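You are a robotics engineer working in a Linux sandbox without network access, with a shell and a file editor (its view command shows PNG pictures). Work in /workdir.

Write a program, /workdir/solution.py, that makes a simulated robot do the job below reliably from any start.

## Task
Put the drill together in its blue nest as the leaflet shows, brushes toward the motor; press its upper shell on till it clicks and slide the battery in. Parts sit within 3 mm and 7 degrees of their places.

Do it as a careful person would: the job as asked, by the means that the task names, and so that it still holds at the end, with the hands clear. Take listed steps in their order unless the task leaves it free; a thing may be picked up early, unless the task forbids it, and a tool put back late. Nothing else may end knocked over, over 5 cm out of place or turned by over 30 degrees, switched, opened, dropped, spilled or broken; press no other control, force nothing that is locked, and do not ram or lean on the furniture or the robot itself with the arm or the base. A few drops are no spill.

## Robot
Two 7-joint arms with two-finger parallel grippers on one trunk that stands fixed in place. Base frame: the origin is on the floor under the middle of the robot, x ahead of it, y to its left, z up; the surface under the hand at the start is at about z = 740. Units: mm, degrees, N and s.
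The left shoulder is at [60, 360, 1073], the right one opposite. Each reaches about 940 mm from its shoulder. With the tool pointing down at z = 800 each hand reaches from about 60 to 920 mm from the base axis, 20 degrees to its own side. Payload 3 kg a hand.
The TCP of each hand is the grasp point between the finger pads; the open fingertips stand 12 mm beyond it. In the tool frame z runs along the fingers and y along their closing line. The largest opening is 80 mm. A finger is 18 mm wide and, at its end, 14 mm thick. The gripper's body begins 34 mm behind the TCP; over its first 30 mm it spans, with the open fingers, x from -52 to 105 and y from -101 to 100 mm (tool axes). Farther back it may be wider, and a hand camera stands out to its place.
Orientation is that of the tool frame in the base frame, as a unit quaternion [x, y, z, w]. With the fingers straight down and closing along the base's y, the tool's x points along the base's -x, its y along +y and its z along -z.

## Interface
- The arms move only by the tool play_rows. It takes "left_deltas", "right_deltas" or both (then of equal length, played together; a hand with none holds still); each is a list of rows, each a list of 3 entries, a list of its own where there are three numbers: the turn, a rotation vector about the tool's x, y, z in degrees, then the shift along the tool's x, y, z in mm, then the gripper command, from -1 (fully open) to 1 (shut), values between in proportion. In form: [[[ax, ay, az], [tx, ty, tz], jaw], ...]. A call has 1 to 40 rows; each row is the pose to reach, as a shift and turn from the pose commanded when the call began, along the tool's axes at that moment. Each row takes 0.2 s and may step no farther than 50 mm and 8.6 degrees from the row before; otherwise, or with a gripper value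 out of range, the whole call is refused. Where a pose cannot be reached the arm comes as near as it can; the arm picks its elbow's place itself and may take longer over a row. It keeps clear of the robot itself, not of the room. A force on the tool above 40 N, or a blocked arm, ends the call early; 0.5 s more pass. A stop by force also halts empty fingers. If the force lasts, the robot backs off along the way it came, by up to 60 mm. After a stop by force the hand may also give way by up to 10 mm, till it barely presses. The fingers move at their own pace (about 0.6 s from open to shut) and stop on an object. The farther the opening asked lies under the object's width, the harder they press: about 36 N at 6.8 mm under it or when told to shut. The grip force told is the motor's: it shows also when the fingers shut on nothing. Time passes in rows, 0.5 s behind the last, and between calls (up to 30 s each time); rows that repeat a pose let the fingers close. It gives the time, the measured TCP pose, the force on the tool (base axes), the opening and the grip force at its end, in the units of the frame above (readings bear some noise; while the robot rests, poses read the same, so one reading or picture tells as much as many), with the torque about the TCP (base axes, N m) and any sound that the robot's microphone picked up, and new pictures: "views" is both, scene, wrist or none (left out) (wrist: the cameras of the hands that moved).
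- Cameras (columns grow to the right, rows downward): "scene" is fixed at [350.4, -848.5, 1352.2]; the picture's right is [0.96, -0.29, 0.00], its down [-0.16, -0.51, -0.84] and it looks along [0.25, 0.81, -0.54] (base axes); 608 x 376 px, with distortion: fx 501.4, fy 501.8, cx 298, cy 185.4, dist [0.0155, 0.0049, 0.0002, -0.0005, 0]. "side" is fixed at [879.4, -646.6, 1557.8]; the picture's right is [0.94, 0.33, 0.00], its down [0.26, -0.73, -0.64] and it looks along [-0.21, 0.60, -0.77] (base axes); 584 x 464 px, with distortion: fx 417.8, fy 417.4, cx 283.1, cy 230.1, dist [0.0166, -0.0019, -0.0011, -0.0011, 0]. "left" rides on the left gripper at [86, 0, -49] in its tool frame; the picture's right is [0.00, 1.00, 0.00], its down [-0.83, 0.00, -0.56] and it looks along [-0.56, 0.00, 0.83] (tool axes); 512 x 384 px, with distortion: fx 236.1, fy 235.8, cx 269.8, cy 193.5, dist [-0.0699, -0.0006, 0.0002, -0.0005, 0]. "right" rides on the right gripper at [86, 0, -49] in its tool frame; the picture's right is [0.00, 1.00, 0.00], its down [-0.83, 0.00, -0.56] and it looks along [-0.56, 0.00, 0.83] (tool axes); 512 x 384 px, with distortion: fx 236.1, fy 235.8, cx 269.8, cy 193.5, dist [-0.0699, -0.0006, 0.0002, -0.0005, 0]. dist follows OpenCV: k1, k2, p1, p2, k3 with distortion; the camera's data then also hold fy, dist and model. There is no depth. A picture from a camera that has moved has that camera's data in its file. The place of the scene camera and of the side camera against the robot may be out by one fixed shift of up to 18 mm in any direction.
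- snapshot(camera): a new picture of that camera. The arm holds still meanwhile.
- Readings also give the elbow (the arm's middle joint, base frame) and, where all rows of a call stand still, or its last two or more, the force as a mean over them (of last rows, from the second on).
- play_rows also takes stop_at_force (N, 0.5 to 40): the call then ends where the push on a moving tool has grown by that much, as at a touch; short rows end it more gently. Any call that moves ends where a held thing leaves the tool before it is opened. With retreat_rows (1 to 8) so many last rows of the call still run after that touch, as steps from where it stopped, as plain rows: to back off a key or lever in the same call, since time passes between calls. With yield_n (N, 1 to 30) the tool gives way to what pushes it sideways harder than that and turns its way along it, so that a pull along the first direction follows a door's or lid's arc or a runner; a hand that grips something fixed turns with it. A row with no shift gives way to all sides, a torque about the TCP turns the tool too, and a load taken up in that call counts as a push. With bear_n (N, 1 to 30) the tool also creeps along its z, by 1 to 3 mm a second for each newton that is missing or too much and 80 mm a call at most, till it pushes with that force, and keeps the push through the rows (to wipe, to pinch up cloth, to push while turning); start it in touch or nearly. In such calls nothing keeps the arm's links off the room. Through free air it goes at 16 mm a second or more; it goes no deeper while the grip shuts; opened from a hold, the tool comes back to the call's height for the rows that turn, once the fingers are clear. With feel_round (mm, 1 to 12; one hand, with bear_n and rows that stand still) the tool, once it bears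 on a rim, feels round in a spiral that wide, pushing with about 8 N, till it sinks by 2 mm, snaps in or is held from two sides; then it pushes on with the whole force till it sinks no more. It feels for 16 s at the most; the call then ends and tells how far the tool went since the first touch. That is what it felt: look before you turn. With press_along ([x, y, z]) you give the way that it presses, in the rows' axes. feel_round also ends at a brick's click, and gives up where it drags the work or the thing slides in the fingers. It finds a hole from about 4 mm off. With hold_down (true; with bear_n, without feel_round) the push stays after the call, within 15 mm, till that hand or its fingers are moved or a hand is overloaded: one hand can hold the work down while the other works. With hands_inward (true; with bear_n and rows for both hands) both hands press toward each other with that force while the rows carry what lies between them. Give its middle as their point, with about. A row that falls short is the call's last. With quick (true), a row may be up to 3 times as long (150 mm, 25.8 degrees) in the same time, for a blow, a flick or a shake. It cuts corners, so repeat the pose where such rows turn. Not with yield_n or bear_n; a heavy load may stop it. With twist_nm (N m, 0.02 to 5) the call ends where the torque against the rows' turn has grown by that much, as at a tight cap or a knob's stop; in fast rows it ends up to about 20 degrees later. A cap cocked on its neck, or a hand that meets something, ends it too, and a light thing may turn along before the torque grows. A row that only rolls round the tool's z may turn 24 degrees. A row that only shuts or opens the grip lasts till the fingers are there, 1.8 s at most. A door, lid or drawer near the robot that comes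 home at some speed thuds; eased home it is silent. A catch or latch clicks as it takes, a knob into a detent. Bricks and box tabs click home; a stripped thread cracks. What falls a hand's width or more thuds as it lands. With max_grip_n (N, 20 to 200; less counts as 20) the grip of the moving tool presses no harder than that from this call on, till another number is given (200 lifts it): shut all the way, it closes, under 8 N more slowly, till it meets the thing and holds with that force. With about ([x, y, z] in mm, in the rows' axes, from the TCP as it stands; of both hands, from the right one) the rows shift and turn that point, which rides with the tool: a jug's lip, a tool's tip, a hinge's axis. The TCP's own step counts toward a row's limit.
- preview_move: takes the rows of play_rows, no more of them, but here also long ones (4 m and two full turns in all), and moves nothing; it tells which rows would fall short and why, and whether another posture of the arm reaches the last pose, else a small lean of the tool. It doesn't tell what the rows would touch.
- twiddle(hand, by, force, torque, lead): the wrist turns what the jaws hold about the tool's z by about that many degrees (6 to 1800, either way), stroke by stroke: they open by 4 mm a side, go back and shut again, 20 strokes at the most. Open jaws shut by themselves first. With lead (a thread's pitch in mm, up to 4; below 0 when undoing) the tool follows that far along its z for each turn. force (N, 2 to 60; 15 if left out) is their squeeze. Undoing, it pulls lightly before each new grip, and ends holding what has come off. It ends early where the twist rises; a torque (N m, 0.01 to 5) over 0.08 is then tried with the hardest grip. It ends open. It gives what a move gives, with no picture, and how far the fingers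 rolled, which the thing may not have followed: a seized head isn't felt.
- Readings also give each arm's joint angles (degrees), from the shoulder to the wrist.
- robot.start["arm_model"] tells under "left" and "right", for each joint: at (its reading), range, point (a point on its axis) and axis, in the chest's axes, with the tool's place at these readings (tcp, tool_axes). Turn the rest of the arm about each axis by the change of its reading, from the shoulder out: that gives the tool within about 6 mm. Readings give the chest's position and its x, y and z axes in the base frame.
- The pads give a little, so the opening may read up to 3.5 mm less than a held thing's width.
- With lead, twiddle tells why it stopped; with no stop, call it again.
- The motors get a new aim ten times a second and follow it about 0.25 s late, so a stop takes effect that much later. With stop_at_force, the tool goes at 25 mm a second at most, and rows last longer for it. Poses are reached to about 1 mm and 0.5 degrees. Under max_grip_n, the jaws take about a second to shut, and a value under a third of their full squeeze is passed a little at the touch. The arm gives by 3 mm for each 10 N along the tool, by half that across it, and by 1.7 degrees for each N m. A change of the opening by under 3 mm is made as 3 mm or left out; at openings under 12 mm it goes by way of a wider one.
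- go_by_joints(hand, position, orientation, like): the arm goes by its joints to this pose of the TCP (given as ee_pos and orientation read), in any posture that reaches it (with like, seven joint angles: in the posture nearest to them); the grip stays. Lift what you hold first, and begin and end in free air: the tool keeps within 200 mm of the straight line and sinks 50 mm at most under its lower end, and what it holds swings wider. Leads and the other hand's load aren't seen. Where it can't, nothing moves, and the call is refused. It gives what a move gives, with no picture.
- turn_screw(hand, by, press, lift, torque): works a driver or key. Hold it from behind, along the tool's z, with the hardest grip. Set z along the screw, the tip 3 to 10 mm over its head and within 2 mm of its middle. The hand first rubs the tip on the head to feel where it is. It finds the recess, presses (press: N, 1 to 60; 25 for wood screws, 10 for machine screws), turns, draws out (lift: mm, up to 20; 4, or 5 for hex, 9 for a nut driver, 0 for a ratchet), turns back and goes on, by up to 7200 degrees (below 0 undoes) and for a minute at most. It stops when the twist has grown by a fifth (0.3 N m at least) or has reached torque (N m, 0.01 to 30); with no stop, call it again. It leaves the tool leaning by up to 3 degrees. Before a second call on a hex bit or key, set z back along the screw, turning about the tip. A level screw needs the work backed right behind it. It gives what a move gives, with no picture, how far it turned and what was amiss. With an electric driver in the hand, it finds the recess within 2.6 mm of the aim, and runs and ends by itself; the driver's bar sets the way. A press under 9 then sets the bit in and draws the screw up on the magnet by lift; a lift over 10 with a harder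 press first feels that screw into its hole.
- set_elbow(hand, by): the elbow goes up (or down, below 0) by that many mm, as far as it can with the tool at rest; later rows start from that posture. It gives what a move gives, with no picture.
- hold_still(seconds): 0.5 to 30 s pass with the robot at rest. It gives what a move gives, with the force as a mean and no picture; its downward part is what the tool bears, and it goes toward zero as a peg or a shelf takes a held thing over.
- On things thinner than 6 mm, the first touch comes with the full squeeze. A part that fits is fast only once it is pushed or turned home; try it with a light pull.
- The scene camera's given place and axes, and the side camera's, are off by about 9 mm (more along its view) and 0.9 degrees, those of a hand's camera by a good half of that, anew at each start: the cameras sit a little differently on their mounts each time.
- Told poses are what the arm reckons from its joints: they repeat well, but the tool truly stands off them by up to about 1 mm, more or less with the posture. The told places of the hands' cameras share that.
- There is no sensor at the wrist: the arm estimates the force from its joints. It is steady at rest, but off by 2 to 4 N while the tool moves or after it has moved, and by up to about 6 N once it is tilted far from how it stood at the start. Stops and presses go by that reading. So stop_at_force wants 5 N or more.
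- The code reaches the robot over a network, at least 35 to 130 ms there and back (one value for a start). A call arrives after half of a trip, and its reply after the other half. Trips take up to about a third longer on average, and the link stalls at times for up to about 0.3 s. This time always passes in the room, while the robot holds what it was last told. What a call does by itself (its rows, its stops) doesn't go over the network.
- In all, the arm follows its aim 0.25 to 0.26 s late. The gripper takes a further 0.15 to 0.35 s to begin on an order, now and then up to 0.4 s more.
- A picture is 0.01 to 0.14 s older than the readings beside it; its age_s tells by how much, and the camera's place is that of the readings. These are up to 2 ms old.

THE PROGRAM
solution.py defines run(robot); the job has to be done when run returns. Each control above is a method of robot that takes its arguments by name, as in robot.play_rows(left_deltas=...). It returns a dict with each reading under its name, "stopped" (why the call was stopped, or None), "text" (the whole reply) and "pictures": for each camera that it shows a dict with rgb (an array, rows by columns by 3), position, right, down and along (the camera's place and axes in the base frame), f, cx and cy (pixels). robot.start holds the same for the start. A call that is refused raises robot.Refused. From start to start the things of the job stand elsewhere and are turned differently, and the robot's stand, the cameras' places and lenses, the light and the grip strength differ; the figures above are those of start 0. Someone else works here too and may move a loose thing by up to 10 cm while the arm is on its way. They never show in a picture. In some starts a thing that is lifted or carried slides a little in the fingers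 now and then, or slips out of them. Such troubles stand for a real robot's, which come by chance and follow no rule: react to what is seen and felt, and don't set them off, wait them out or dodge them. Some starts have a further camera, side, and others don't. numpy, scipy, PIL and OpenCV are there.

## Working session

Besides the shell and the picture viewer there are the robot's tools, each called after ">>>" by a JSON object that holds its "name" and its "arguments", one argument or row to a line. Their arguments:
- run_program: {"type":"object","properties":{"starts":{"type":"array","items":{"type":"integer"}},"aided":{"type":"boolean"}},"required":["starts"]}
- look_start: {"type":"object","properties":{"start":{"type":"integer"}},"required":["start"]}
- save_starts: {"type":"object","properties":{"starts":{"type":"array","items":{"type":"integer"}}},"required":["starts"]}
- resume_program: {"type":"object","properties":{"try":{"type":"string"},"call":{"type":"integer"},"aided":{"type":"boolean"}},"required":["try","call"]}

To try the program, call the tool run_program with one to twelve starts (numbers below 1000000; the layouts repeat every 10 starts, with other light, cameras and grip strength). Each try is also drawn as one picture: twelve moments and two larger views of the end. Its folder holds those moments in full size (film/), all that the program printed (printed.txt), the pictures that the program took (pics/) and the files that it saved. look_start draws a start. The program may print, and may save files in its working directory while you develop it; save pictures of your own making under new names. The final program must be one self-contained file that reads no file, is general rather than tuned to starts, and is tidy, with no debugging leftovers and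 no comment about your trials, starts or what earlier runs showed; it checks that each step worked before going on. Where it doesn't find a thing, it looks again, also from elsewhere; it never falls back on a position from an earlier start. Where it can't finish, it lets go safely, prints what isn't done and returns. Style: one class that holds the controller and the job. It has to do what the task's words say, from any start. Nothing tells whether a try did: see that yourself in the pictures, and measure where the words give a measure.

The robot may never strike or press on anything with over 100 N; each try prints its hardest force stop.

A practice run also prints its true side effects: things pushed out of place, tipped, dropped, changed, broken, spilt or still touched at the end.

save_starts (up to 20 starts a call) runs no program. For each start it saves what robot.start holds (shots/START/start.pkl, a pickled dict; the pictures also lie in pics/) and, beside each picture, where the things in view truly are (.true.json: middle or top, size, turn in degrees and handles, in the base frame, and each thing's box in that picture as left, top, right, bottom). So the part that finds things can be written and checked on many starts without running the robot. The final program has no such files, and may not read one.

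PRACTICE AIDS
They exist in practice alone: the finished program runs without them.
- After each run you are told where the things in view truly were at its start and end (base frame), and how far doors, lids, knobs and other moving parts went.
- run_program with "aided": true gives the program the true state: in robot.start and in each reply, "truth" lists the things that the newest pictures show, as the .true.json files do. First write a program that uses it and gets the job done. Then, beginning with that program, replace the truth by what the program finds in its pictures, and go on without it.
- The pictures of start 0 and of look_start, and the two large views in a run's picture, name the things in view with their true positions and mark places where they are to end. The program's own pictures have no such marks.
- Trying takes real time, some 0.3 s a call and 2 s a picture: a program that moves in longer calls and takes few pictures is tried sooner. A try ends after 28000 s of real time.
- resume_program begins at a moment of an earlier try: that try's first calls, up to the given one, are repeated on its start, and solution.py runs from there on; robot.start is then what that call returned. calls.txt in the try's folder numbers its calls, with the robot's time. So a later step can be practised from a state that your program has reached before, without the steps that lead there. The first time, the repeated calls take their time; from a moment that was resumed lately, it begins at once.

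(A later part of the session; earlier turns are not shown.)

>>> {"name": "run_program", "arguments": {
  "starts": [30,31,32,33],
  "aided": true
}}

```text
start 30: the program ran to its end; ended at 851 s after 393 calls; force stops 0; side effects: none; picture: runs/029_start30/film.png
truly, at the start (base frame, mm): gear unit with chuck middle [822.0, 245.0, 760.0], turned -173.0 degrees; drill motor middle [768.0, 60.0, 758.0], turned -47.0 degrees; brass brush holder middle [658.0, 156.0, 752.0], turned 26.0 degrees; brass brush holder middle [881.0, 162.0, 752.0], turned 150.0 degrees; dust filter middle [786.0, -43.0, 753.0], turned 67.0 degrees; red speed slide middle [469.0, 2.0, 751.0], turned -161.0 degrees; white work light middle [567.0, 199.0, 751.0], turned 72.0 degrees; yellow reversing lever middle [499.0, 132.0, 751.0], turned 116.0 degrees; belt clip middle [710.0, 128.0, 751.0], turned -167.0 degrees; trigger switch middle [502.0, 246.0, 756.0], turned 122.0 degrees; blue capacitor middle [615.0, 105.0, 755.0], turned -46.0 degrees; green control board middle [781.0, -106.0, 756.0], turned 65.0 degrees; grey terminal block middle [629.0, -236.0, 755.0], turned 25.0 degrees; drill battery middle [404.0, -141.0, 764.0], turned -146.0 degrees; upper drill shell middle [702.0, -358.0, 752.0], turned -6.0 degrees; lower drill shell middle [637.0, -84.0, 758.0], turned -90.0 degrees
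truly, at the end (base frame, mm): gear unit with chuck middle [700.0, -6.0, 770.0], turned -90.0 degrees; drill motor middle [700.0, -104.0, 770.0], turned -90.0 degrees; brass brush holder middle [714.0, -124.0, 770.0], turned 90.0 degrees; brass brush holder middle [686.0, -124.0, 770.0], turned -90.0 degrees; dust filter middle [700.0, -145.0, 770.0], turned 90.0 degrees; red speed slide middle [727.0, -42.0, 770.0], turned -90.0 degrees; white work light middle [672.0, -32.0, 770.0], turned 90.0 degrees; yellow reversing lever middle [658.0, -66.0, 769.0], turned 10.0 degrees; belt clip middle [580.0, -134.0, 770.0], turned -170.0 degrees; trigger switch middle [640.0, -85.0, 770.0], turned -81.0 degrees; blue capacitor middle [619.0, -101.0, 769.0], turned -120.0 degrees; green control board middle [604.0, -104.0, 770.0], turned -80.0 degrees; grey terminal block middle [591.0, -107.0, 769.0], turned 100.0 degrees; drill battery middle [550.0, -114.0, 770.0], turned -80.0 degrees; upper drill shell middle [638.0, -83.0, 782.0], turned -90.0 degrees
Setback: the brush holder stands otherwise than it seemed.
Setback: the brush holder stands otherwise than it seemed.
The drill is together.
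cpu 125 real 466 robot 851 calls 393

start 31: the program ran to its end; ended at 929 s after 397 calls; force stops 0; side effects: none; picture: runs/029_start31/film.png
truly, at the start (base frame, mm): gear unit with chuck middle [812.0, 172.0, 760.0], turned 37.0 degrees; drill motor middle [854.0, -46.0, 758.0], turned -84.0 degrees; brass brush holder middle [658.0, 97.0, 752.0], turned 88.0 degrees; brass brush holder middle [714.0, 54.0, 752.0], turned 149.0 degrees; dust filter middle [419.0, 7.0, 753.0], turned 9.0 degrees; red speed slide middle [522.0, 23.0, 751.0], turned -19.0 degrees; white work light middle [833.0, -127.0, 751.0], turned 156.0 degrees; yellow reversing lever middle [423.0, -46.0, 751.0], turned 20.0 degrees; belt clip middle [458.0, -222.0, 751.0], turned -54.0 degrees; trigger switch middle [615.0, 121.0, 756.0], turned -88.0 degrees; blue capacitor middle [724.0, 109.0, 755.0], turned 88.0 degrees; green control board middle [833.0, 87.0, 756.0], turned 57.0 degrees; grey terminal block middle [767.0, 79.0, 755.0], turned 39.0 degrees; drill battery middle [558.0, -303.0, 764.0], turned 57.0 degrees; upper drill shell middle [762.0, -393.0, 752.0], turned 96.0 degrees; lower drill shell middle [687.0, -134.0, 758.0], turned -90.0 degrees
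truly, at the end (base frame, mm): gear unit with chuck middle [750.0, -58.0, 770.0], turned -90.0 degrees; drill motor middle [750.0, -155.0, 770.0], turned -91.0 degrees; brass brush holder middle [735.0, -174.0, 770.0], turned -91.0 degrees; brass brush holder middle [764.0, -175.0, 770.0], turned 90.0 degrees; dust filter middle [750.0, -195.0, 770.0], turned -90.0 degrees; red speed slide middle [778.0, -92.0, 770.0], turned -90.0 degrees; white work light middle [723.0, -82.0, 770.0], turned 90.0 degrees; yellow reversing lever middle [708.0, -117.0, 769.0], turned 10.0 degrees; belt clip middle [631.0, -184.0, 770.0], turned -170.0 degrees; trigger switch middle [690.0, -136.0, 770.0], turned -80.0 degrees; blue capacitor middle [669.0, -152.0, 769.0], turned 14.0 degrees; green control board middle [654.0, -154.0, 770.0], turned -80.0 degrees; grey terminal block middle [641.0, -156.0, 769.0], turned -80.0 degrees; drill battery middle [599.0, -164.0, 770.0], turned -80.0 degrees; upper drill shell middle [688.0, -133.0, 782.0], turned -90.0 degrees
Setback: the brush holder slipped out of the fingers.
Setback: the gear unit is not where it was.
The drill is together.
cpu 155 real 522 robot 929 calls 397

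start 32: the program ran to its end; ended at 872 s after 394 calls; force stops 0; side effects: none; picture: runs/029_start32/film.png
truly, at the start (base frame, mm): gear unit with chuck middle [565.0, 190.0, 760.0], turned 149.0 degrees; drill motor middle [480.0, -23.0, 758.0], turned 16.0 degrees; brass brush holder middle [638.0, 279.0, 752.0], turned -54.0 degrees; brass brush holder middle [718.0, 105.0, 752.0], turned 50.0 degrees; dust filter middle [777.0, 169.0, 753.0], turned 44.0 degrees; red speed slide middle [805.0, -93.0, 751.0], turned -48.0 degrees; white work light middle [780.0, -1.0, 751.0], turned -107.0 degrees; yellow reversing lever middle [681.0, 211.0, 751.0], turned -156.0 degrees; belt clip middle [556.0, 100.0, 751.0], turned -138.0 degrees; trigger switch middle [446.0, 121.0, 756.0], turned 61.0 degrees; blue capacitor middle [765.0, 219.0, 755.0], turned 126.0 degrees; green control board middle [491.0, -86.0, 756.0], turned 148.0 degrees; grey terminal block middle [705.0, -197.0, 755.0], turned 171.0 degrees; drill battery middle [474.0, -305.0, 764.0], turned 10.0 degrees; upper drill shell middle [683.0, -328.0, 752.0], turned 8.0 degrees; lower drill shell middle [637.0, -84.0, 758.0], turned -90.0 degrees
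truly, at the end (base frame, mm): gear unit with chuck middle [698.0, -4.0, 770.0], turned -89.0 degrees; drill motor middle [700.0, -103.0, 770.0], turned -90.0 degrees; brass brush holder middle [685.0, -123.0, 770.0], turned -89.0 degrees; dust filter middle [700.0, -145.0, 770.0], turned 90.0 degrees; red speed slide middle [727.0, -41.0, 770.0], turned -89.0 degrees; white work light middle [671.0, -32.0, 770.0], turned 90.0 degrees; yellow reversing lever middle [657.0, -66.0, 769.0], turned 11.0 degrees; belt clip middle [581.0, -135.0, 770.0], turned -169.0 degrees; trigger switch middle [640.0, -85.0, 770.0], turned -79.0 degrees; blue capacitor middle [618.0, -101.0, 769.0], turned -108.0 degrees; green control board middle [604.0, -104.0, 770.0], turned 101.0 degrees; grey terminal block middle [592.0, -106.0, 769.0], turned 101.0 degrees; drill battery middle [549.0, -114.0, 770.0], turned -80.0 degrees; upper drill shell middle [637.0, -83.0, 782.0], turned -90.0 degrees
The drill is together.
cpu 127 real 480 robot 872 calls 394

start 33: the program ran to its end; ended at 848 s after 392 calls; force stops 0; side effects: none; picture: runs/029_start33/film.png
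truly, at the start (base frame, mm): gear unit with chuck middle [793.0, 241.0, 760.0], turned -132.0 degrees; drill motor middle [785.0, -132.0, 758.0], turned 15.0 degrees; brass brush holder middle [480.0, 196.0, 752.0], turned 159.0 degrees; brass brush holder middle [652.0, 131.0, 752.0], turned 172.0 degrees; dust filter middle [438.0, 167.0, 753.0], turned -87.0 degrees; red speed slide middle [545.0, 139.0, 751.0], turned 122.0 degrees; white work light middle [771.0, 48.0, 751.0], turned 94.0 degrees; yellow reversing lever middle [695.0, 78.0, 751.0], turned 140.0 degrees; belt clip middle [544.0, 214.0, 751.0], turned 51.0 degrees; trigger switch middle [480.0, -241.0, 756.0], turned 100.0 degrees; blue capacitor middle [589.0, 151.0, 755.0], turned 108.0 degrees; green control board middle [582.0, -313.0, 756.0], turned -62.0 degrees; grey terminal block middle [804.0, 56.0, 755.0], turned 131.0 degrees; drill battery middle [480.0, 38.0, 764.0], turned -100.0 degrees; upper drill shell middle [739.0, -327.0, 752.0], turned -8.0 degrees; lower drill shell middle [637.0, -84.0, 758.0], turned -90.0 degrees
truly, at the end (base frame, mm): gear unit with chuck middle [699.0, -5.0, 770.0], turned -89.0 degrees; drill motor middle [700.0, -104.0, 770.0], turned -90.0 degrees; brass brush holder middle [686.0, -124.0, 770.0], turned -90.0 degrees; brass brush holder middle [714.0, -124.0, 770.0], turned 90.0 degrees; dust filter middle [700.0, -145.0, 770.0], turned -90.0 degrees; red speed slide middle [727.0, -41.0, 770.0], turned -90.0 degrees; white work light middle [672.0, -32.0, 770.0], turned 90.0 degrees; yellow reversing lever middle [658.0, -66.0, 769.0], turned 10.0 degrees; belt clip middle [581.0, -134.0, 770.0], turned -170.0 degrees; trigger switch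 middle [640.0, -85.0, 770.0], turned -80.0 degrees; blue capacitor middle [619.0, -102.0, 769.0], turned 29.0 degrees; green control board middle [605.0, -104.0, 770.0], turned -80.0 degrees; grey terminal block middle [592.0, -106.0, 769.0], turned 100.0 degrees; drill battery middle [550.0, -114.0, 770.0], turned -80.0 degrees; upper drill shell middle [637.0, -83.0, 782.0], turned -90.0 degrees
Setback: the brush holder stands otherwise than it seemed.
Setback: the brush holder stands otherwise than it seemed.
The drill is together.
cpu 119 real 462 robot 848 calls 392
```

```bash
cd /workdir && ls runs/028_start30 | head; for r in runs/029_*; do echo == $r; grep -E "JUDGE|TILT|Setback" $r/trace.txt | cut -c1-220 | tail -22; done
```

```text
log.pkl
pics
printed.txt
solution.py
trace.txt
== runs/029_start30
Setback: the brush holder stands otherwise than it seemed.
Setback: the brush holder stands otherwise than it seemed.
#148 TILT yellow reversing lever 2 t 329.8
#179 TILT yellow reversing lever 3 t 387.7
#190 TILT belt clip 1 t 412.4
#204 TILT belt clip 4 t 434.0
JUDGE gear un [-0.9 0.1 0.0] y-0 t0 | motor [-0.0 1.0 0.0] y-0 t0 | brush h [-0.8 0.6 -0.1] y-0 t0 | brush h [0.1 1.4 -0.1] y-0 t0 | dust fi [0.2 1.0 0.0] y-0 t0 | speed s [0.1 0.2 0.1] y-0 t0 | work li [0.0 0.9 0.1] y-0
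#338 TILT yellow reversing lever 4 t 714.6
JUDGE gear un [-0.8 0.2 0.0] y-0 t0 | motor [0.0 0.0 0.0] y-0 t0 | brush h [-0.8 -0.4 -0.1] y-0 t0 | brush h [0.2 0.4 -0.1] y-0 t0 | dust fi [0.3 -0.0 0.0] y-0 t0 | speed s [0.1 -0.7 0.1] y-0 t0 | work li [0.0 -0.1 0.1] 
#362 TILT belt clip 5 t 781.0
JUDGE gear un [-0.8 1.2 0.0] y-0 t0 | motor [0.1 1.0 0.0] y-0 t0 | brush h [-0.7 0.5 -0.1] y-0 t0 | brush h [0.2 1.3 -0.1] y-0 t0 | dust fi [0.3 0.9 0.0] y-0 t0 | speed s [0.2 0.3 0.1] y-0 t0 | work li [0.1 0.9 0.1] y-0 
#378 TILT belt clip 4 t 825.6
#379 TILT yellow reversing lever 5 t 828.0
#379 TILT belt clip 2 t 828.0
#388 TILT yellow reversing lever 6 t 842.5
JUDGE gear un [-0.8 0.1 0.0] y-0 t0 | motor [0.0 0.0 0.0] y-0 t0 | brush h [0.2 -0.4 -0.0] y-0 t0 | brush h [0.2 0.4 -0.0] y-0 t0 | dust fi [0.3 -0.0 0.0] y-0 t0 | speed s [0.1 -0.7 0.1] y-0 t0 | work li [0.0 -0.1 0.1] y
== runs/029_start31
Setback: the brush holder slipped out of the fingers.
#113 TILT yellow reversing lever 1 t 294.8
#114 TILT yellow reversing lever 0 t 296.3
#119 TILT yellow reversing lever 5 t 305.5
#208 TILT yellow reversing lever 6 t 486.6
#209 TILT yellow reversing lever 5 t 487.4
Setback: the gear unit is not where it was.
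#233 TILT yellow reversing lever 6 t 572.9
#233 TILT belt clip 4 t 572.9
#248 TILT belt clip 5 t 606.7
JUDGE gear un [1.0 -0.0 0.0] y0 t162 | motor [0.9 0.1 0.0] y0 t0 | brush h [0.0 -0.5 -0.1] y-1 t0 | brush h [1.0 -0.3 -0.1] y0 t0 | dust fi [0.1 0.1 0.0] y0 t0 | speed s [-0.1 -0.8 0.1] y0 t0 | work li [-0.0 -0.2 0.1] y0
JUDGE gear un [1.0 -0.0 0.0] y0 t160 | motor [0.9 0.1 0.0] y0 t0 | brush h [0.1 -0.5 -0.1] y-1 t0 | brush h [1.0 -0.3 -0.1] y0 t0 | dust fi [1.1 0.1 0.0] y0 t0 | speed s [-0.1 -0.8 0.1] y0 t0 | work li [-0.0 -0.2 0.1] y0
JUDGE gear un [1.1 0.0 0.0] y0 t159 | motor [0.9 0.1 0.0] y0 t0 | brush h [0.1 -0.5 -0.1] y-1 t0 | brush h [1.1 -0.3 -0.1] y0 t0 | dust fi [0.2 0.1 0.0] y0 t0 | speed s [-0.0 -0.8 0.1] y0 t0 | work li [-0.0 -0.2 0.1] y0 
#385 TILT belt clip 1 t 906.8
#392 TILT yellow reversing lever 3 t 920.2
#393 TILT yellow reversing lever 2 t 922.6
JUDGE gear un [0.8 -0.3 0.0] y0 t158 | motor [0.7 0.1 0.0] y-1 t0 | brush h [-0.1 -0.4 -0.1] y-1 t0 | brush h [0.8 -0.2 -0.1] y0 t0 | dust fi [-0.1 0.3 0.0] y0 t0 | speed s [-0.4 0.0 0.1] y0 t0 | work li [-0.2 0.6 0.1] y
== runs/029_start32
#136 TILT yellow reversing lever 1 t 318.0
#139 TILT yellow reversing lever 0 t 327.6
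#140 TILT yellow reversing lever 1 t 328.8
#141 TILT yellow reversing lever 0 t 330.1
#145 TILT yellow reversing lever 3 t 337.1
#219 TILT belt clip 5 t 490.6
#238 TILT yellow reversing lever 4 t 527.1
#239 TILT belt clip 6 t 527.9
#240 TILT belt clip 1 t 529.8
JUDGE gear un [-2.0 0.2 0.0] y0 t0 | motor [-0.1 -0.3 0.0] y-1 t0 | brush h [-0.7 0.0 -0.1] y0 t0 | brush h [-0.2 -0.2 -0.1] y0 t0 | dust fi [0.2 0.1 0.0] y-1 t0 | speed s [-0.6 -0.1 0.1] y0 t0 | work li [0.5 0.6 0.1] y-
#349 TILT yellow reversing lever 5 t 764.6
JUDGE gear un [-2.0 0.2 0.0] y0 t0 | motor [-0.1 -0.3 0.0] y-1 t0 | brush h [-0.2 -0.2 -0.1] y0 t0 | dust fi [1.1 0.1 0.0] y-1 t0 | speed s [0.3 -0.2 0.1] y0 t0 | work li [0.5 0.6 0.1] y-1 t0 | reversi [-0.6 -0.2 -0.9] y
#370 TILT belt clip 2 t 814.8
JUDGE gear un [-2.2 -0.1 0.0] y0 t0 | motor [-0.4 0.8 0.0] y-1 t0 | brush h [-0.4 0.0 -0.1] y0 t0 | dust fi [0.9 0.4 0.0] y-1 t0 | speed s [-0.0 0.7 0.1] y0 t0 | work li [0.4 0.4 0.1] y-1 t0 | reversi [-0.7 -0.3 -0.9] y0
#383 TILT belt clip 4 t 849.4
#384 TILT belt clip 5 t 851.8
#389 TILT yellow reversing lever 2 t 863.2
#390 TILT yellow reversing lever 6 t 865.6
JUDGE gear un [-2.3 -0.2 0.0] y0 t0 | motor [-0.4 0.8 0.0] y-1 t0 | brush h [-0.4 0.0 -0.1] y0 t0 | dust fi [0.8 0.4 0.0] y-1 t0 | speed s [-0.1 0.6 0.1] y0 t0 | work li [0.3 0.3 0.1] y-1 t0 | reversi [-0.7 -0.3 -0.9] y0
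== runs/029_start33
Setback: the brush holder stands otherwise than it seemed.
Setback: the brush holder stands otherwise than it seemed.
#117 TILT yellow reversing lever 1 t 262.1
#119 TILT yellow reversing lever 0 t 268.8
#126 TILT yellow reversing lever 6 t 279.5
#143 TILT yellow reversing lever 7 t 309.7
#170 TILT belt clip 1 t 362.8
#181 TILT belt clip 4 t 382.0
JUDGE gear un [-1.7 -0.7 0.0] y1 t0 | motor [0.2 1.0 0.0] y-0 t0 | brush h [0.3 1.3 -0.1] y1 t0 | brush h [0.4 0.5 -0.1] y-0 t0 | dust fi [0.4 0.8 0.0] y-0 t0 | speed s [-0.7 -0.6 0.1] y-0 t0 | work li [0.1 1.0 0.1] y-0 
JUDGE gear un [-1.7 0.3 0.0] y1 t0 | motor [0.2 1.0 0.0] y-0 t0 | brush h [0.3 1.3 -0.1] y1 t0 | brush h [0.4 0.5 -0.1] y-0 t0 | dust fi [0.4 0.8 0.0] y-0 t0 | speed s [-0.7 -0.6 0.1] y-0 t0 | work li [0.1 1.0 0.1] y-0 t
#365 TILT belt clip 6 t 786.5
JUDGE gear un [-1.8 0.2 0.0] y1 t0 | motor [0.1 1.0 0.0] y-0 t0 | brush h [0.2 1.3 -0.1] y-0 t0 | brush h [0.3 0.5 -0.1] y-0 t0 | dust fi [0.4 0.9 0.0] y-0 t0 | speed s [-0.8 0.3 0.1] y-0 t0 | work li [0.1 0.9 0.1] y-0 t
#380 TILT belt clip 5 t 824.8
#387 TILT yellow reversing lever 2 t 839.4
#388 TILT yellow reversing lever 4 t 841.8
JUDGE gear un [-1.8 0.2 0.0] y1 t0 | motor [0.1 1.0 0.0] y-0 t0 | brush h [0.2 1.4 -0.1] y-0 t0 | brush h [0.2 0.6 -0.1] y-0 t0 | dust fi [0.3 0.9 0.0] y-0 t0 | speed s [-0.8 0.3 0.1] y-0 t0 | work li [0.1 0.9 0.1] y-0 t
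```

```bash
cd /workdir && cat dev/wrap.py
```

```text
# ================================================================ development only
import pickle, time, os, sys, traceback
np.set_printoptions(suppress=True, linewidth=200, precision=1)
DEV = Record(calls=0, tiles=[], t0=time.time(), quiet=False, pics=0, offline=False, time=0, truth={})
def _f(v, n=1): return '[' + ' '.join(('%.' + str(n) + 'f') % x for x in np.ravel(v)) + ']'
def _rgb(v): return np.clip(v.image[:, :, ::-1] * 150, 0, 255).astype(np.uint8)
def _overlay(it, v, scene, text, n=200, dots=True):
    c = middle(it); half = max(it.shape.radius * 1.15, 26)
    d = unit(c - v.pose[:3, 3]); r = unit(np.cross(v.pose[:3, 1], d)); dn = np.cross(d, r); g = np.mgrid[-1:1:n * 1j, -1:1:n * 1j] * half
    im = cv2.remap(_rgb(v), project(v, c + g[1][..., None] * r + g[0][..., None] * dn).astype(np.float32), None, cv2.INTER_CUBIC)
    if dots:
        e = outline(it, v.pose[:3, 3], [it] + scene + v.near); q = e.points - v.pose[:3, 3]; q = q / (q @ d)[:, None] * length(c - v.pose[:3, 3])
        for a, b in zip(q @ r, q @ dn): cv2.circle(im, (int((a / half + 1) * (n - 1) * 2), int((b / half + 1) * (n - 1) * 2)), 2, (0, 255, 0), -1, cv2.LINE_AA, 2)
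    cv2.putText(im, text, (2, 12), 0, .4, (0, 0, 255), 1)
    return im
def _tile(it, views, job, text):
    for v in views:
        cv2.imwrite('tile_%03d_%03d.jpg' % (DEV.calls, DEV.pics), _overlay(it, v, [o for o in job.around(it) if o.shape is not it.shape], '%d %s' % (DEV.calls, text))); DEV.pics += 1
def trace(what, *a):
    p = lambda *x: print('#%d' % DEV.calls, *x, flush=True)
    if what == 'play':
        hand, options, miss, r = a; n = hand.name
        extra = r['text'] if DEV.text else ''
        sound = ['HEARD ' + str(r['heard'])] if r.get('heard') else []
        p('  .', n[0], _f(r[n + '_ee_pos']), 'miss', _f(miss), 'F', _f(r[n + '_ft_force']), 'gap', r[n + '_finger_gap'], r[n + '_grasp_force'], options or '', (r['stopped'] or '').split('; the commanded')[0].replace('the force on the tool changed by as much as was asked', 'touch'), *sound, *[k + ': ' + str(r[k])[:150] for k in r if 'reach' in k or 'short' in k])
    elif what == 'calib':
        hand, job, support, shift = a
        p('calib', hand.name, 'shift', _f(shift), 'support %.2f' % support, _f(six(hand.camera @ inverse(hand.mount))), 'nest', _f(job.shell.pose[:3, 3]), '%.2f' % heading(job.shell.pose), 'cpu %.0f' % time.process_time())
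    elif what == 'found':
        part, it = a
        p('found', part.kind.name, it and (_f(middle(it), 0), round(heading(it.pose)), round(it.score, 2)))
    elif what == 'examined':
        part, it, views, job = a
        if it:
            p('EXAMINED', part.kind.name, _f(middle(it), 0), 'up', _f(it.pose[2, :3], 2), 'yaw %.0f score %.2f' % (heading(it.pose), it.score), 'truth', [(t['centre'], t['yaw'], t['tilt']) for n, t in DEV.truth.values() if NAMES.get(t['name']) == part.kind.name and n > DEV.calls - 6], 'cpu %.0f' % time.process_time())
            _tile(it, views[:2], job, 'examined')
    elif what == 'recognise':
        part, found, newest = a
        p('  recognise', part.kind.name, [it and round(it.score, 2) for it in found], 'newest', newest and round(newest, 2))
    elif what == 'fit':
        tag, it, views, fit, job, delta = a
        p('  fit', tag, 'support %.2f' % fit[0], 'spread', _f(fit[1], 2), 'delta', _f(delta, 2))
        if tag != 'shell' and len(views) < 3: _tile(it, views, job, tag)
    elif what == 'plan':
        plan, job = a
        p('PLAN', plan.part.kind.name, plan.hand.name, 'cost %.0f' % plan.cost, 'at', _f(job.stance(plan.hand, plan.start @ plan.reach), 0), 'w %.0f %.0f' % (plan.grip.width, plan.gap), plan.base.kind.name if plan.base else '', '' if plan.final else 'to ' + _f(job.stance(plan.hand, plan.goal @ plan.grip.tool), 0), 'cpu %.0f t %.0f' % (time.process_time(), DEV.time))
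    elif what == 'checkpoint':
        job = a[0]
        if job.parts[-3].home: judge(job)
        robot, job.robot = job.robot, None
        for it in job.parts: it.shape.templates.clear()
        for h in job.hands: h.__dict__.pop('first_view', None)
        pickle.dump((DEV.calls, job.__dict__), open('state_%03d.pkl' % DEV.calls, 'wb')); job.robot = robot
    else:
        p(what, *[_f(x, 2) if isinstance(x, np.ndarray) else x for x in a])
DEV.text = False
class Logged:
    def __init__(self, robot):
        self.robot, self.start, self.Refused = robot, robot.start, robot.Refused
        self.file = open('log.pkl', 'wb'); self.keep('start', {}, robot.start)
    def keep(self, name, args, reply):
        reply = dict(reply)
        reply['pictures'] = {k: dict(v, rgb=cv2.imencode('.png', v['rgb'])[1]) for k, v in (reply.get('pictures') or {}).items()}
        pickle.dump((DEV.calls, name, args, reply), self.file); self.file.flush()
    def __getattr__(self, name):
        def call(**args):
            DEV.calls += 1
            reply = getattr(self.robot, name)(**args); DEV.time = reply.get('time', DEV.time)
            for t in reply.get('truth') or []:
                if ('lever' in t['name'] or 'clip' in t['name']) and t['tilt'] != DEV.truth.get(t['name'] + '0', (0, {'tilt': 0}))[1]['tilt']: print('#%d TILT' % DEV.calls, t['name'], t['tilt'], 't', DEV.time)
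            for t in reply.get('truth') or []: DEV.truth[t['name'] + str(int(t['centre'][0] > 700) * ('brush' in t['name']))] = (DEV.calls, t)
            self.keep(name, args, reply); return reply
        return call
def truths(*names):
    for k, (n, t) in DEV.truth.items():
        if not names or any(x in k for x in names): print('#%d truth' % n, k, t['centre'], 'yaw', t['yaw'], 'tilt', t['tilt'], t['foot_top_z'])
def run(robot):
    if not RESUME: job = DrillJob(Logged(robot))
    else:
        job = DrillJob.__new__(DrillJob); job.robot = Logged(robot)
        DEV.calls, state = pickle.load(open(RESUME, 'rb')); state.pop('robot'); job.__dict__.update(state)
        for it, fresh in zip(job.parts, [Record(kind=k, seat=s) for k in kinds() for s in k.seats]): it.kind, it.shape, it.seat, it.tries = fresh.kind, fresh.kind.shape, fresh.seat, 0
        for it in [job.table, job.shell, job.plate] + job.cards: it.lost = False
        job.survey = lambda: None
    real, sys.stdout = sys.stdout, open('trace.txt', 'w')
    try: experiment(job) if 'experiment' in globals() else job.run()
    finally: sys.stdout.flush(); sys.stdout = real
    print(*[l for l in open('trace.txt') if l.startswith(('Setback', 'Not done', 'The drill'))][-8:], sep='', end='')
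    print('cpu %.0f real %.0f robot %.0f calls %d' % (time.process_time(), time.time() - DEV.t0, DEV.time, DEV.calls))
NAMES={'brass brush holder':'brush holder','dust filter':'dust filter','yellow reversing lever':'reversing lever','white work light':'work light','red speed slide':'speed slide','belt clip':'belt clip','drill motor':'motor','gear unit with chuck':'gear unit','grey terminal block':'terminal block','green control board':'control board','blue capacitor':'capacitor','trigger switch':'trigger switch','upper drill shell':'upper shell','drill battery':'battery'}
def judge(job, tag='JUDGE'):
    if not job.robot.start.get('truth'): return
    T = job.robot.robot.snapshot(camera='scene')['truth']; DEV.calls += 1
    top = [t for t in T if t['name'] == 'lower drill shell'] or [t for t in T if t['name'] == 'upper drill shell' and job.lid.home]
    if not top: return
    S = pose((*top[0]['centre'][:2], TABLE), top[0]['yaw'] * .5 + heading(job.shell.pose) * .5) @ pose((*-job.lid.shape.middle[:2], 0)); out = []
    for t in T:
        c = [(apply(inverse(S), t['centre']) - apply(p.seat, p.shape.middle), p) for p in job.parts if p.kind.name == NAMES.get(t['name']) and p.home]
        if c:
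            e, p = min(c, key=lambda x: length(x[0])); s = p.kind.symmetry
            out.append('%s %s y%.0f t%s' % (p.kind.name[:7], _f(e), (t['yaw'] - heading(S @ p.seat) + s / 2) % s - s / 2, t['tilt']))
    print(tag, ' | '.join(out))
```

```bash
cd /workdir && for r in runs/028_start3{0,5,9}; do echo == $r; tail -3 $r/trace.txt | cut -c1-200; cat $r/printed.txt | tail -3; done; for r in runs/029_*; do echo == $r; grep JUDGE $r/trace.txt | tail -1; done; grep -nE "Setback|PLAN|EXAMINED" runs/029_start31/trace.txt | cut -c1-220
```

```text
== runs/028_start30
#43 found capacitor ('[616 106 755]', -4, 0.71)
#43 found speed slide ('[469 2 751]', -161, 0.67)
#43 found terminal block ('[629 -236 756]', 25, 0.5)
== runs/028_start35
#44 found brush holder ('[707 179 752]', -101, 0.75)
#44 found belt clip ('[654 147 751]', 70, 0.42)
#44 found work light ('[899 254 751]', 53, 0.27)
== runs/028_start39
#44 found brush holder ('[477 253 752]', 124, 0.15)
#44 found belt clip ('[677 142 751]', -142, 0.3)
#44 found work light ('[575 170 751]', 145, 0.29)
== runs/029_start30
JUDGE gear un [-0.8 0.1 0.0] y-0 t0 | motor [0.0 0.0 0.0] y-0 t0 | brush h [0.2 -0.4 -0.0] y-0 t0 | brush h [0.2 0.4 -0.0] y-0 t0 | dust fi [0.3 -0.0 0.0] y-0 t0 | speed s [0.1 -0.7 0.1] y-0 t0 | work li [0.0 -0.1 0.1] y-0 t0 | reversi [-0.9 -0.4 -0.9] y-0 t6 | belt cl [0.5 -0.8 0.1] y-0 t2 | trigger [-0.3 -0.4 0.0] y-1 t0 | capacit [-0.2 -0.3 -0.4] y5 t0 | control [0.1 -0.3 0.0] y-0 t0 | termina [0.9 -0.8 -0.4] y-0 t0 | battery [0.3 1.0 -0.0] y-0 t0 | upper s [0.0 -0.0 -0.0] y-0 t0
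== runs/029_start31
JUDGE gear un [0.8 -0.3 0.0] y0 t158 | motor [0.7 0.1 0.0] y-1 t0 | brush h [-0.1 -0.4 -0.1] y-1 t0 | brush h [0.8 -0.2 -0.1] y0 t0 | dust fi [-0.1 0.3 0.0] y0 t0 | speed s [-0.4 0.0 0.1] y0 t0 | work li [-0.2 0.6 0.1] y0 t0 | reversi [-0.0 -0.5 -0.9] y0 t2 | belt cl [0.8 0.5 0.1] y0 t1 | trigger [0.6 -0.4 0.0] y0 t0 | capacit [0.9 -0.2 -0.5] y4 t0 | control [0.3 -0.2 0.0] y0 t0 | termina [0.1 -0.7 -0.4] y0 t0 | battery [0.8 0.2 -0.1] y0 t0 | upper s [0.0 0.0 -0.0] y0 t0
== runs/029_start32
JUDGE gear un [-2.3 -0.2 0.0] y0 t0 | motor [-0.4 0.8 0.0] y-1 t0 | brush h [-0.4 0.0 -0.1] y0 t0 | dust fi [0.8 0.4 0.0] y-1 t0 | speed s [-0.1 0.6 0.1] y0 t0 | work li [0.3 0.3 0.1] y-1 t0 | reversi [-0.7 -0.3 -0.9] y0 t6 | belt cl [1.0 0.7 0.1] y0 t5 | trigger [-0.3 0.6 0.0] y0 t0 | capacit [-0.4 -0.5 -0.5] y1 t0 | control [-0.2 0.5 0.0] y0 t0 | termina [-0.5 1.0 -0.4] y0 t0 | battery [-0.5 0.7 -0.1] y-1 t0 | upper s [0.0 -0.0 -0.0] y-1 t0
== runs/029_start33
JUDGE gear un [-1.8 0.2 0.0] y1 t0 | motor [0.1 1.0 0.0] y-0 t0 | brush h [0.2 1.4 -0.1] y-0 t0 | brush h [0.2 0.6 -0.1] y-0 t0 | dust fi [0.3 0.9 0.0] y-0 t0 | speed s [-0.8 0.3 0.1] y-0 t0 | work li [0.1 0.9 0.1] y-0 t0 | reversi [-0.9 0.6 -0.9] y-0 t4 | belt cl [0.4 1.1 0.1] y-0 t5 | trigger [-0.3 0.6 0.0] y-0 t0 | capacit [0.7 0.7 -0.5] y4 t0 | control [0.1 1.7 0.0] y-0 t0 | termina [-0.2 1.2 -0.4] y-0 t0 | battery [0.2 2.0 -0.1] y-0 t0 | upper s [0.0 -0.0 -0.0] y-0 t0
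64:#47 PLAN brush holder right cost 1 at [660 98 766 177 0 -0] w 12 25   cpu 63 t 132
93:#65 PLAN brush holder right cost 4 at [715 56 766 60 -0 -0] w 12 25   cpu 66 t 170
105:Setback: the brush holder slipped out of the fingers.
112:#76 EXAMINED brush holder [806 -92 752] up [-0.00 0.00 1.00] yaw 109 score 0.72 truth [([806.0, -92.0, 752.0], 108.0, 0)] cpu 78
113:#77 PLAN brush holder right cost 9 at [807 -92 766 19 0 -0] w 12 25   cpu 78 t 200
139:#92 PLAN dust filter right cost 1 at [420 7 768 188 0 0] w 30 43   cpu 81 t 242
165:#107 PLAN reversing lever right cost 3 at [424 -46 764 109 0 0] w 9 22   cpu 83 t 278
194:#122 PLAN work light right cost 7 at [834 -127 765 156 12 -0] w 11 25  to [500 -40 765 156 12 0] cpu 86 t 309
209:#133 PLAN work light right cost 0 at [500 -40 763 156 0 0] w 11 24   cpu 89 t 335
235:#148 PLAN speed slide right cost 0 at [523 23 764 160 0 -0] w 11 24   cpu 92 t 364
265:#167 PLAN belt clip right cost 0 at [465 -230 763 126 0 -0] w 12 25   cpu 94 t 397
292:#183 PLAN motor right cost 21 at [854 -46 764 186 35 -0] w 68 77  to [480 0 764 186 35 0] cpu 97 t 428
308:#195 PLAN motor right cost 4 at [479 10 767 96 0 0] w 36 49   cpu 99 t 458
341:#215 PLAN gear unit left cost 27 at [786 152 764 37 -0 0] w 37 50   cpu 103 t 499
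344:Setback: the gear unit is not where it was.
351:#220 EXAMINED gear unit [759 181 761] up [0.00 -0.00 1.00] yaw 9 score 0.43 truth [([759.0, 180.0, 761.0], 9.0, 164)] cpu 125
352:#221 PLAN gear unit left cost 30 at [725 175 764 9 -0 -0] w 37 50   cpu 125 t 523
382:#238 PLAN terminal block left cost 4 at [768 79 770 39 0 -0] w 9 22   cpu 128 t 579
409:#253 PLAN control board left cost 6 at [830 89 773 -33 -22 -0] w 26 39  to [497 2 773 -33 -22 0] cpu 132 t 612
427:#267 PLAN control board right cost 0 at [497 2 770 147 0 0] w 26 39   cpu 134 t 644
461:#290 PLAN capacitor left cost 9 at [725 111 771 -96 -0 0] w 13 26   cpu 137 t 689
496:#314 PLAN trigger switch right cost 6 at [616 108 778 2 -0 -0] w 26 39   cpu 140 t 736
529:#336 PLAN upper shell right cost 2 at [782 -372 754 16 0 0] w 50 63   cpu 143 t 774
578:#360 PLAN battery right cost 0 at [572 -312 772 146 0 -0] w 50 63   cpu 150 t 835
```

```bash
cd /workdir && cat src/b_models.py
```

```text
# ---------------------------------------------------------------- models

# Colour of each material against the table's, and how much darker its upright faces are.
PALETTE = {
    "table": (0.94, 0.94, 0.94, 0.2), "paper": (1.12, 1.12, 1.1, 0.1), "plate": (0.4, 0.5, 0.65, 0.2),
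    "rim": (0.62, 0.55, 0.76, 0.6), "floor": (0.3, 0.26, 0.36, 0.2), "purple": (0.74, 0.66, 0.88, 0.35),
    "black": (0.3, 0.3, 0.3, 0.3), "steel": (0.78, 0.78, 0.78, 0.33), "grey": (0.8, 0.8, 0.83, 0.4),
    "white": (1.2, 1.2, 1.2, 0.4), "cream": (1.1, 1.08, 1.02, 0.4), "brown": (0.4, 0.34, 0.27, 0.2),
    "lens": (1.05, 1.0, 0.75, 0.2), "yellow": (1.1, 0.95, 0.34, 0.4), "brass": (0.8, 0.64, 0.31, 0.25),
    "gold": (0.83, 0.68, 0.37, 0.25), "orange": (1.1, 0.76, 0.33, 0.35), "copper": (0.67, 0.34, 0.14, 0.25),
    "red": (0.95, 0.31, 0.28, 0.4), "green": (0.34, 0.58, 0.39, 0.4), "blue": (0.38, 0.47, 0.78, 0.35),
}
MATERIAL = {name: index for index, name in enumerate(PALETTE)}
COLOURS = np.array(list(PALETTE.values()))

# The shell's frame lies on the table under the middle of the barrel, x toward the filter.
HANDLE = pose((4, 0, 0), 10)
RIM = 30.0
SIDES = (-1, 1)


def wall(x, y, top=RIM):
    return [block("rim", x, y, (9, top))]


def pocket(x, y, a, b, top):
    return [solid for s in SIDES for solid in
            wall((x + s * a, x + s * (a - 1.1)), (y - b, y + b), top)
            + wall((x - a + 1.1, x + a - 1.1), (y + s * b, y + s * (b - 1.1)), top)]


def bend(x, y, first, last):
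    return [("rim", np.array([(x + r * np.cos(a), y + r * np.sin(a), z) for r, n in ((7, 5), (4, 2))
                              for a in np.radians(np.linspace(first, last, n)) for z in (12, RIM)]))]


def notched(*stations):
    """Stretches of wall between stations with their heights: full and notched by turns."""
    return [(pair, 19.2 if i % 2 else RIM) for i, pair in enumerate(zip(stations, stations[1:]))]


def lower_shell():
    barrel = [block("floor", 68, 25, (6, 9))] + wall((67.9, 70.9), 21) + wall((36, 63.9), (-28, -25))
    barrel += pocket(61.8, 0, 5.5, 17.5, 26.6)
    for x, top in notched(-63.9, -50, -32, 63.9):
        barrel += wall(x, (25, 28), top)
    for x, top in notched(-63.9, -59, -43, -19):
        barrel += wall(x, (-28, -25), top)
    handle = [block("floor", 22, (-149, -20), (6, 9.05))]
    for y, top in notched(-30, -32.4, -42.4, -52.4, -64.4, -144.2):
        handle += wall((-25, -22), y, top)
    for y, top in notched(-38, -127.8, -143):
        handle += wall((22, 25), y, top)
    for y, a, b in ((-58.4, 15.5, 15.5), (-81.9, 9, 9), (-97.15, 15.5, 6.76), (-109.85, 15.5, 7)):
        handle += pocket(0, y, a, b, 23.4)
    for s in SIDES:
        barrel += wall((-70.9, -67.9), (16.5 * s, 21 * s)) + pocket(40.9, 15.5 * s, 8.5, 8, 25.4)
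        barrel += bend(63.9, 21 * s, 0, 90 * s) + bend(-63.9, 21 * s, 180, 180 - 90 * s)
        for x, y in ((-20.6, 22.85), (-2.6, 20.3), (23.4, 20.3)):
            barrel += wall((x - 1.6, x + 1.6), (y * s, 25 * s), RIM - 0.05)
        handle += bend(18 * s, -144.2, 90 * s - 90, 3 * s - 90)
    body = shape(barrel + placed(HANDLE, handle), 3)
    body.edges = body.edges[(body.edges[:, [8, 11]].max(1) > 0.9) & (body.edges[:, 2] > 15)]
    return body


def upper_shell():
    vents = [block("black", (x - 1.1, x + 1.1), 11.8, (20, 24.1)) for x in (36, 42, 48, 54)]
    handle = [block("purple", 24.9, (-151, 0), (0, 23.98), 11.3, corner=7),
              block("black", 10.9, (-137.9, -49.4), (20, 24.1), corner=10.8)]
    return [block("purple", 70.8, 27.9, (0, 24), 11.3, corner=7),
            block("black", (-52, -2.1), 9.9, (20, 24.1))] + vents + placed(HANDLE, handle)


def wall_part(material, half, outer):
    """A part whose flanges straddle the shell's wall; its y points out of the shell."""
    return [block(material, half, (-4.35, outer), (0.4, 21), 1.3)] + [
        block(material, half + 2.9, (1.95 * s, 4.3 * s), (0.4, 9.6)) for s in SIDES]


def motor():
    axis = pose((0, 0, 18.1))
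    return [drum("steel", axis, (-21.3, 16.8), (-20.3, 17.8), (19.9, 17.8), (20.9, 16.8)),
            drum("black", axis, (-9.1, 17.9), (8.7, 17.9)), drum("steel", axis, (-23.7, 3.7), (-19, 3.7)),
            drum("copper", axis, (19, 14.9), (21, 14.9)), drum("copper", axis, (20, 6.6), (35.3, 6.6)),
            drum("steel", axis, (36.5, 8.3), (43.8, 8.3))]


def gear_unit():
    axis = pose((0, 0, 20.7))
    return [drum("steel", axis, (13.9, 17.1), (18, 20.6), (59.9, 20.6), (60.9, 19.6)),
            drum("steel", axis, (-5, 16.1), (18, 16.1)), drum("black", axis, (55, 5.5), (61, 5.5)),
            drum("black", axis, (-20.1, 19.1), (-19.1, 20.1), (1, 20.1), (2, 19.1)),
            drum("black", axis, (-25, 15), (-15, 15)),
            drum("black", axis, (-52.8, 15.7), (-49.8, 18.7), (-21.8, 18.7)),
            drum("steel", axis, (-56, 9), (-52.3, 14)), drum("steel", axis, (-62.6, 3), (-55, 4))]


def kind(name, solids, seats, grips, symmetry=360, axis=None, topples=True, flip=None, grey_top=False,
         sags=False, entry=0.0, back=None):
    """A sort of part. A grip is (x, y, z of the TCP, closing direction, width, weight against it).

    It looks the same after a turn by symmetry about its z, and after any turn about its axis.
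    It has the same shape when turned over about flip; with grey_top, its colour tells which end is up.
    One that sags leans out of its place.
    The hand brings it from back, if given, else from above, to entry over its seat.
    """
    body = shape(solids)
    if body.radius > 40:
        body = shape(solids, 3)
    ways = np.array([(1, 0, 0), (0, 1, 0), (-1, 0, 0), (0, -1, 0), (0, 0, 1)] * topples, float)
    back = back or (0, 0, max(RIM + 5 - seats[0][2, 3] - entry, 14))
    return Record(name=name, shape=body, seats=seats, grips=grips, symmetry=symmetry, axis=axis, flip=flip,
                  grey_top=grey_top, sags=sags,
                  downs=[np.array([0, 0, -1.0])] + [toppled(body, way) for way in ways],
                  entry=pose((0, 0, entry)), back=np.array(back, float))


def kinds():
    """The parts in the leaflet's order; seats are poses in the shell's frame."""
    upright = pose(tilt=-90)
    return [
        kind("brush holder",
             [block("brass", 6, 5.5, (0, 24), 0.6, 1), block("black", 2.8, (0, 7.7), (8.3, 15.9)),
              block("black", 2.9, (-0.9, 5.1), (20, 24.1))],
             [pose((40.9, 15.5 * s, 18), 90 + 90 * s) for s in SIDES],
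             [(0, 0, 26, 0, 12, 0), (0, 0, 28.5, 90, 11, 3)], flip=(0, 1, 0), grey_top=True),
        kind("dust filter",
             [block("cream", 3.5, 15, (0, 26), 0.8, 1)]
             + [block("brown", 3.55, (y - 1.85, y + 1.85), (4.2, 21.8)) for y in range(-10, 11, 5)],
             [pose((61.8, 0, 17))], [(0, 0, 27, 90, 30, 0), (0, 0, 29.5, 0, 7, 2)], 180, flip=(0, 1, 0)),
        kind("reversing lever", wall_part("yellow", 4.45, 11.3),
             [HANDLE @ pose((-23.5, -37.4, 19.2), 90)],
             [(0, 3.5, 23.8, 0, 9, 0), (0, 3.5, 23.8, 90, 15.6, 1)], sags=True),
        kind("work light",
             wall_part("white", 7.5, 6.4) + [drum("lens", pose((0, 0, 12), 90), (5, 4.5), (6.9, 4.5))],
             [pose((-51, -26.5, 19.2), 180)], [(0, 1, 23.8, 90, 11, 0), (0, 1, 23.8, 0, 15, 1)]),
        kind("speed slide",
             wall_part("red", 8.5, 6.4) + [block("red", (x - 0.5, x + 0.5), (5, 7), (6, 18)) for x in (-4, 0, 4)],
             [pose((-41, 26.5, 19.2))], [(0, 1, 23.8, 90, 11, 0), (0, 1, 23.8, 0, 17, 1)]),
        kind("belt clip", wall_part("steel", 7, 7.4) + [block("steel", (-29.8, 6.8), (5.6, 7.5), (7.2, 19.6))],
             [HANDLE @ pose((23.5, -135.4, 19.2), -90)],
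             [(0, 1.5, 23.8, 90, 12, 0), (0, -4.5, 23.8, 0, 14, 3)], sags=True),
        kind("motor", motor(), [pose((11, 0, 11.9))], [(0, 0, 27, 90, 36, 0), (10, 0, 21, 0, 67.5, 3)],
             axis=(1, 0, 0), topples=False, entry=3.7),
        kind("gear unit", gear_unit(), [pose((-75.3, 0, 9.3))], [(-10, 0, 23.2, 90, 40, 0), (-35, 0, 23.2, 90, 37.4, 3)],
             axis=(1, 0, 0), topples=False),
        kind("terminal block",
             [block("grey", 13, 4.5, (0, 30), 1, 1)]
             + [block("gold", (4.55 * s, 9.45 * s), 4.6, (12.2, 30.05)) for s in SIDES],
             [HANDLE @ pose((0, -109.85, 14.4))], [(0, 0, 30, 90, 9, 0), (0, 0, 30, 0, 26, 1)], 180),
        kind("control board",
             [block("green", 13, 4.2, (0, 32), 0.7, 1)]
             + [block(material, (2.65 * s, 9.35 * s), 4.35, z) for s in SIDES
                for material, z in (("black", (13, 24.6)), ("steel", (24.6, 29.3)))],
             [HANDLE @ pose((0, -97.15, 14))], [(0, 3.5, 30.5, 0, 26, 0), (0, 0, 30.5, 90, 8.6, 1)], 180),
        kind("capacitor",
             [drum("blue", upright, (0, 6.45), (29.4, 6.45), (30, 5.85)),
              drum("steel", upright, (28, 5.15), (30.1, 5.15))],
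             [HANDLE @ pose((0, -81.9, 14.4))], [(0, 1.5, 30.3, 0, 13, 0)], 15, axis=(0, 0, 1),
             flip=(0, 1, 0), grey_top=True),
        kind("trigger switch",
             [block("black", 12.95, 12.95, (0, 32), 0.6, 1.2), block("orange", (-28, -12), 5.55, (10.7, 21.5)),
              block("orange", (-36.9, -27), 12.9, (8.1, 24.9))],
             [HANDLE @ pose((0, -58.4, 14))], [(0, 0, 37.6, 0, 26, 1), (0, 0, 30.5, 90, 26, 0)], flip=(1, 0, 0)),
        kind("upper shell", upper_shell(), [pose((0, 0, RIM))],
             [(*apply(HANDLE, (0, -85, 14.5)), 10, 50, 0), (-36, 0, 14.5, 90, 56, 3)], topples=False),
        kind("battery",
             [block("orange", 24.8, (-35.1, 0), (0, 48), 5, 5, 5.1), block("black", 16.9, (-2, 31.5), (9.2, 39.1)),
              block("black", 16.8, (-27.5, -7.9), (45, 48.1))]
             + [block("gold", (3.85 * s, 10.1 * s), (18.4, 27.7), (35, 39.2)) for s in SIDES],
             [HANDLE @ pose((0, -151.5, 6))], [(0, -17.5, 32, 0, 50, 0)], entry=0.6, back=(0, -35, 0)),
    ]


def nest_plate():
    """The blue plate with its label, chuck rest and pegs, in the shell's frame."""
    spots = [pose((x, y, 0)) for x, y in ((-31.5, -33), (52, -33), (76, 0), (50, 33), (-14, 33))]
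    spots += [HANDLE @ pose((30 * s, y, 0)) for s in SIDES for y in (-90.3, -114.4)]
    body = shape([block("plate", (-143.6, 86.4), (-189.5, 43.5), (0, 6)),
                  block("paper", (-126.9, -42.9), (-148, -123.8), (5, 6.5)),
                  block("paper", (-125.7, -111.7), 12, (5, 11))]
                 + [solid for spot in spots for solid in placed(spot, [block("steel", 3.6, 3.6, (5, 23))])], 3)
    body.edges = body.edges[(body.edges[:, 2] < 12) & (abs(body.edges[:, 5]) < 0.5)]
    return body


def nest_sketch():
    """Plate and shell as they look from afar."""
    return shape([block("plate", (-143.6, 86.4), (-189.5, 43.5), (0, 6)), block("rim", 70.8, 27.9, (6, RIM))]
                 + placed(HANDLE, [block("rim", 24.9, (-151, 0), (6, RIM - 0.05))]), 5)


def leaflet():
    """A tent card; its x runs from the foot of the printed face to the back."""
    return shape([("paper", np.array([(x, 212 * s, z) for s in SIDES
                                      for x, z in ((0, 0), (0, 7), (185, 268), (195, 0))], float))], 6)


CARD_FACE = pose((0, 0, 7), tilt=-56)


def hand_parts():
    """In the tool's frame: the gripper's body with its camera, and the finger on the side of +y."""
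    body = [("white", np.array([(a * x, b * 101, z) for x, z in ((21, -34), (33, -64), (33, -115))
                                for a in SIDES for b in SIDES], float)),
            block("black", (-54, 0), 20, (-88, -43)), block("black", (0, 80), 12, (-88, -56)),
            block("black", (72, 109), 20, (-88, -44)), block("white", 46, 92, (-165, -110)),
            block("white", 70, 70, (-290, -165))]
    knuckle = np.array([(9 * s, y, z) for s in SIDES for y, z in
                        ((0, 0), (14, 0), (0, -36), (27, -22), (27, -36))], float)
    return shape(body, 8), shape([block("black", 9, (0, 14), (-6, 11.5)), ("white", knuckle)], 3)
```

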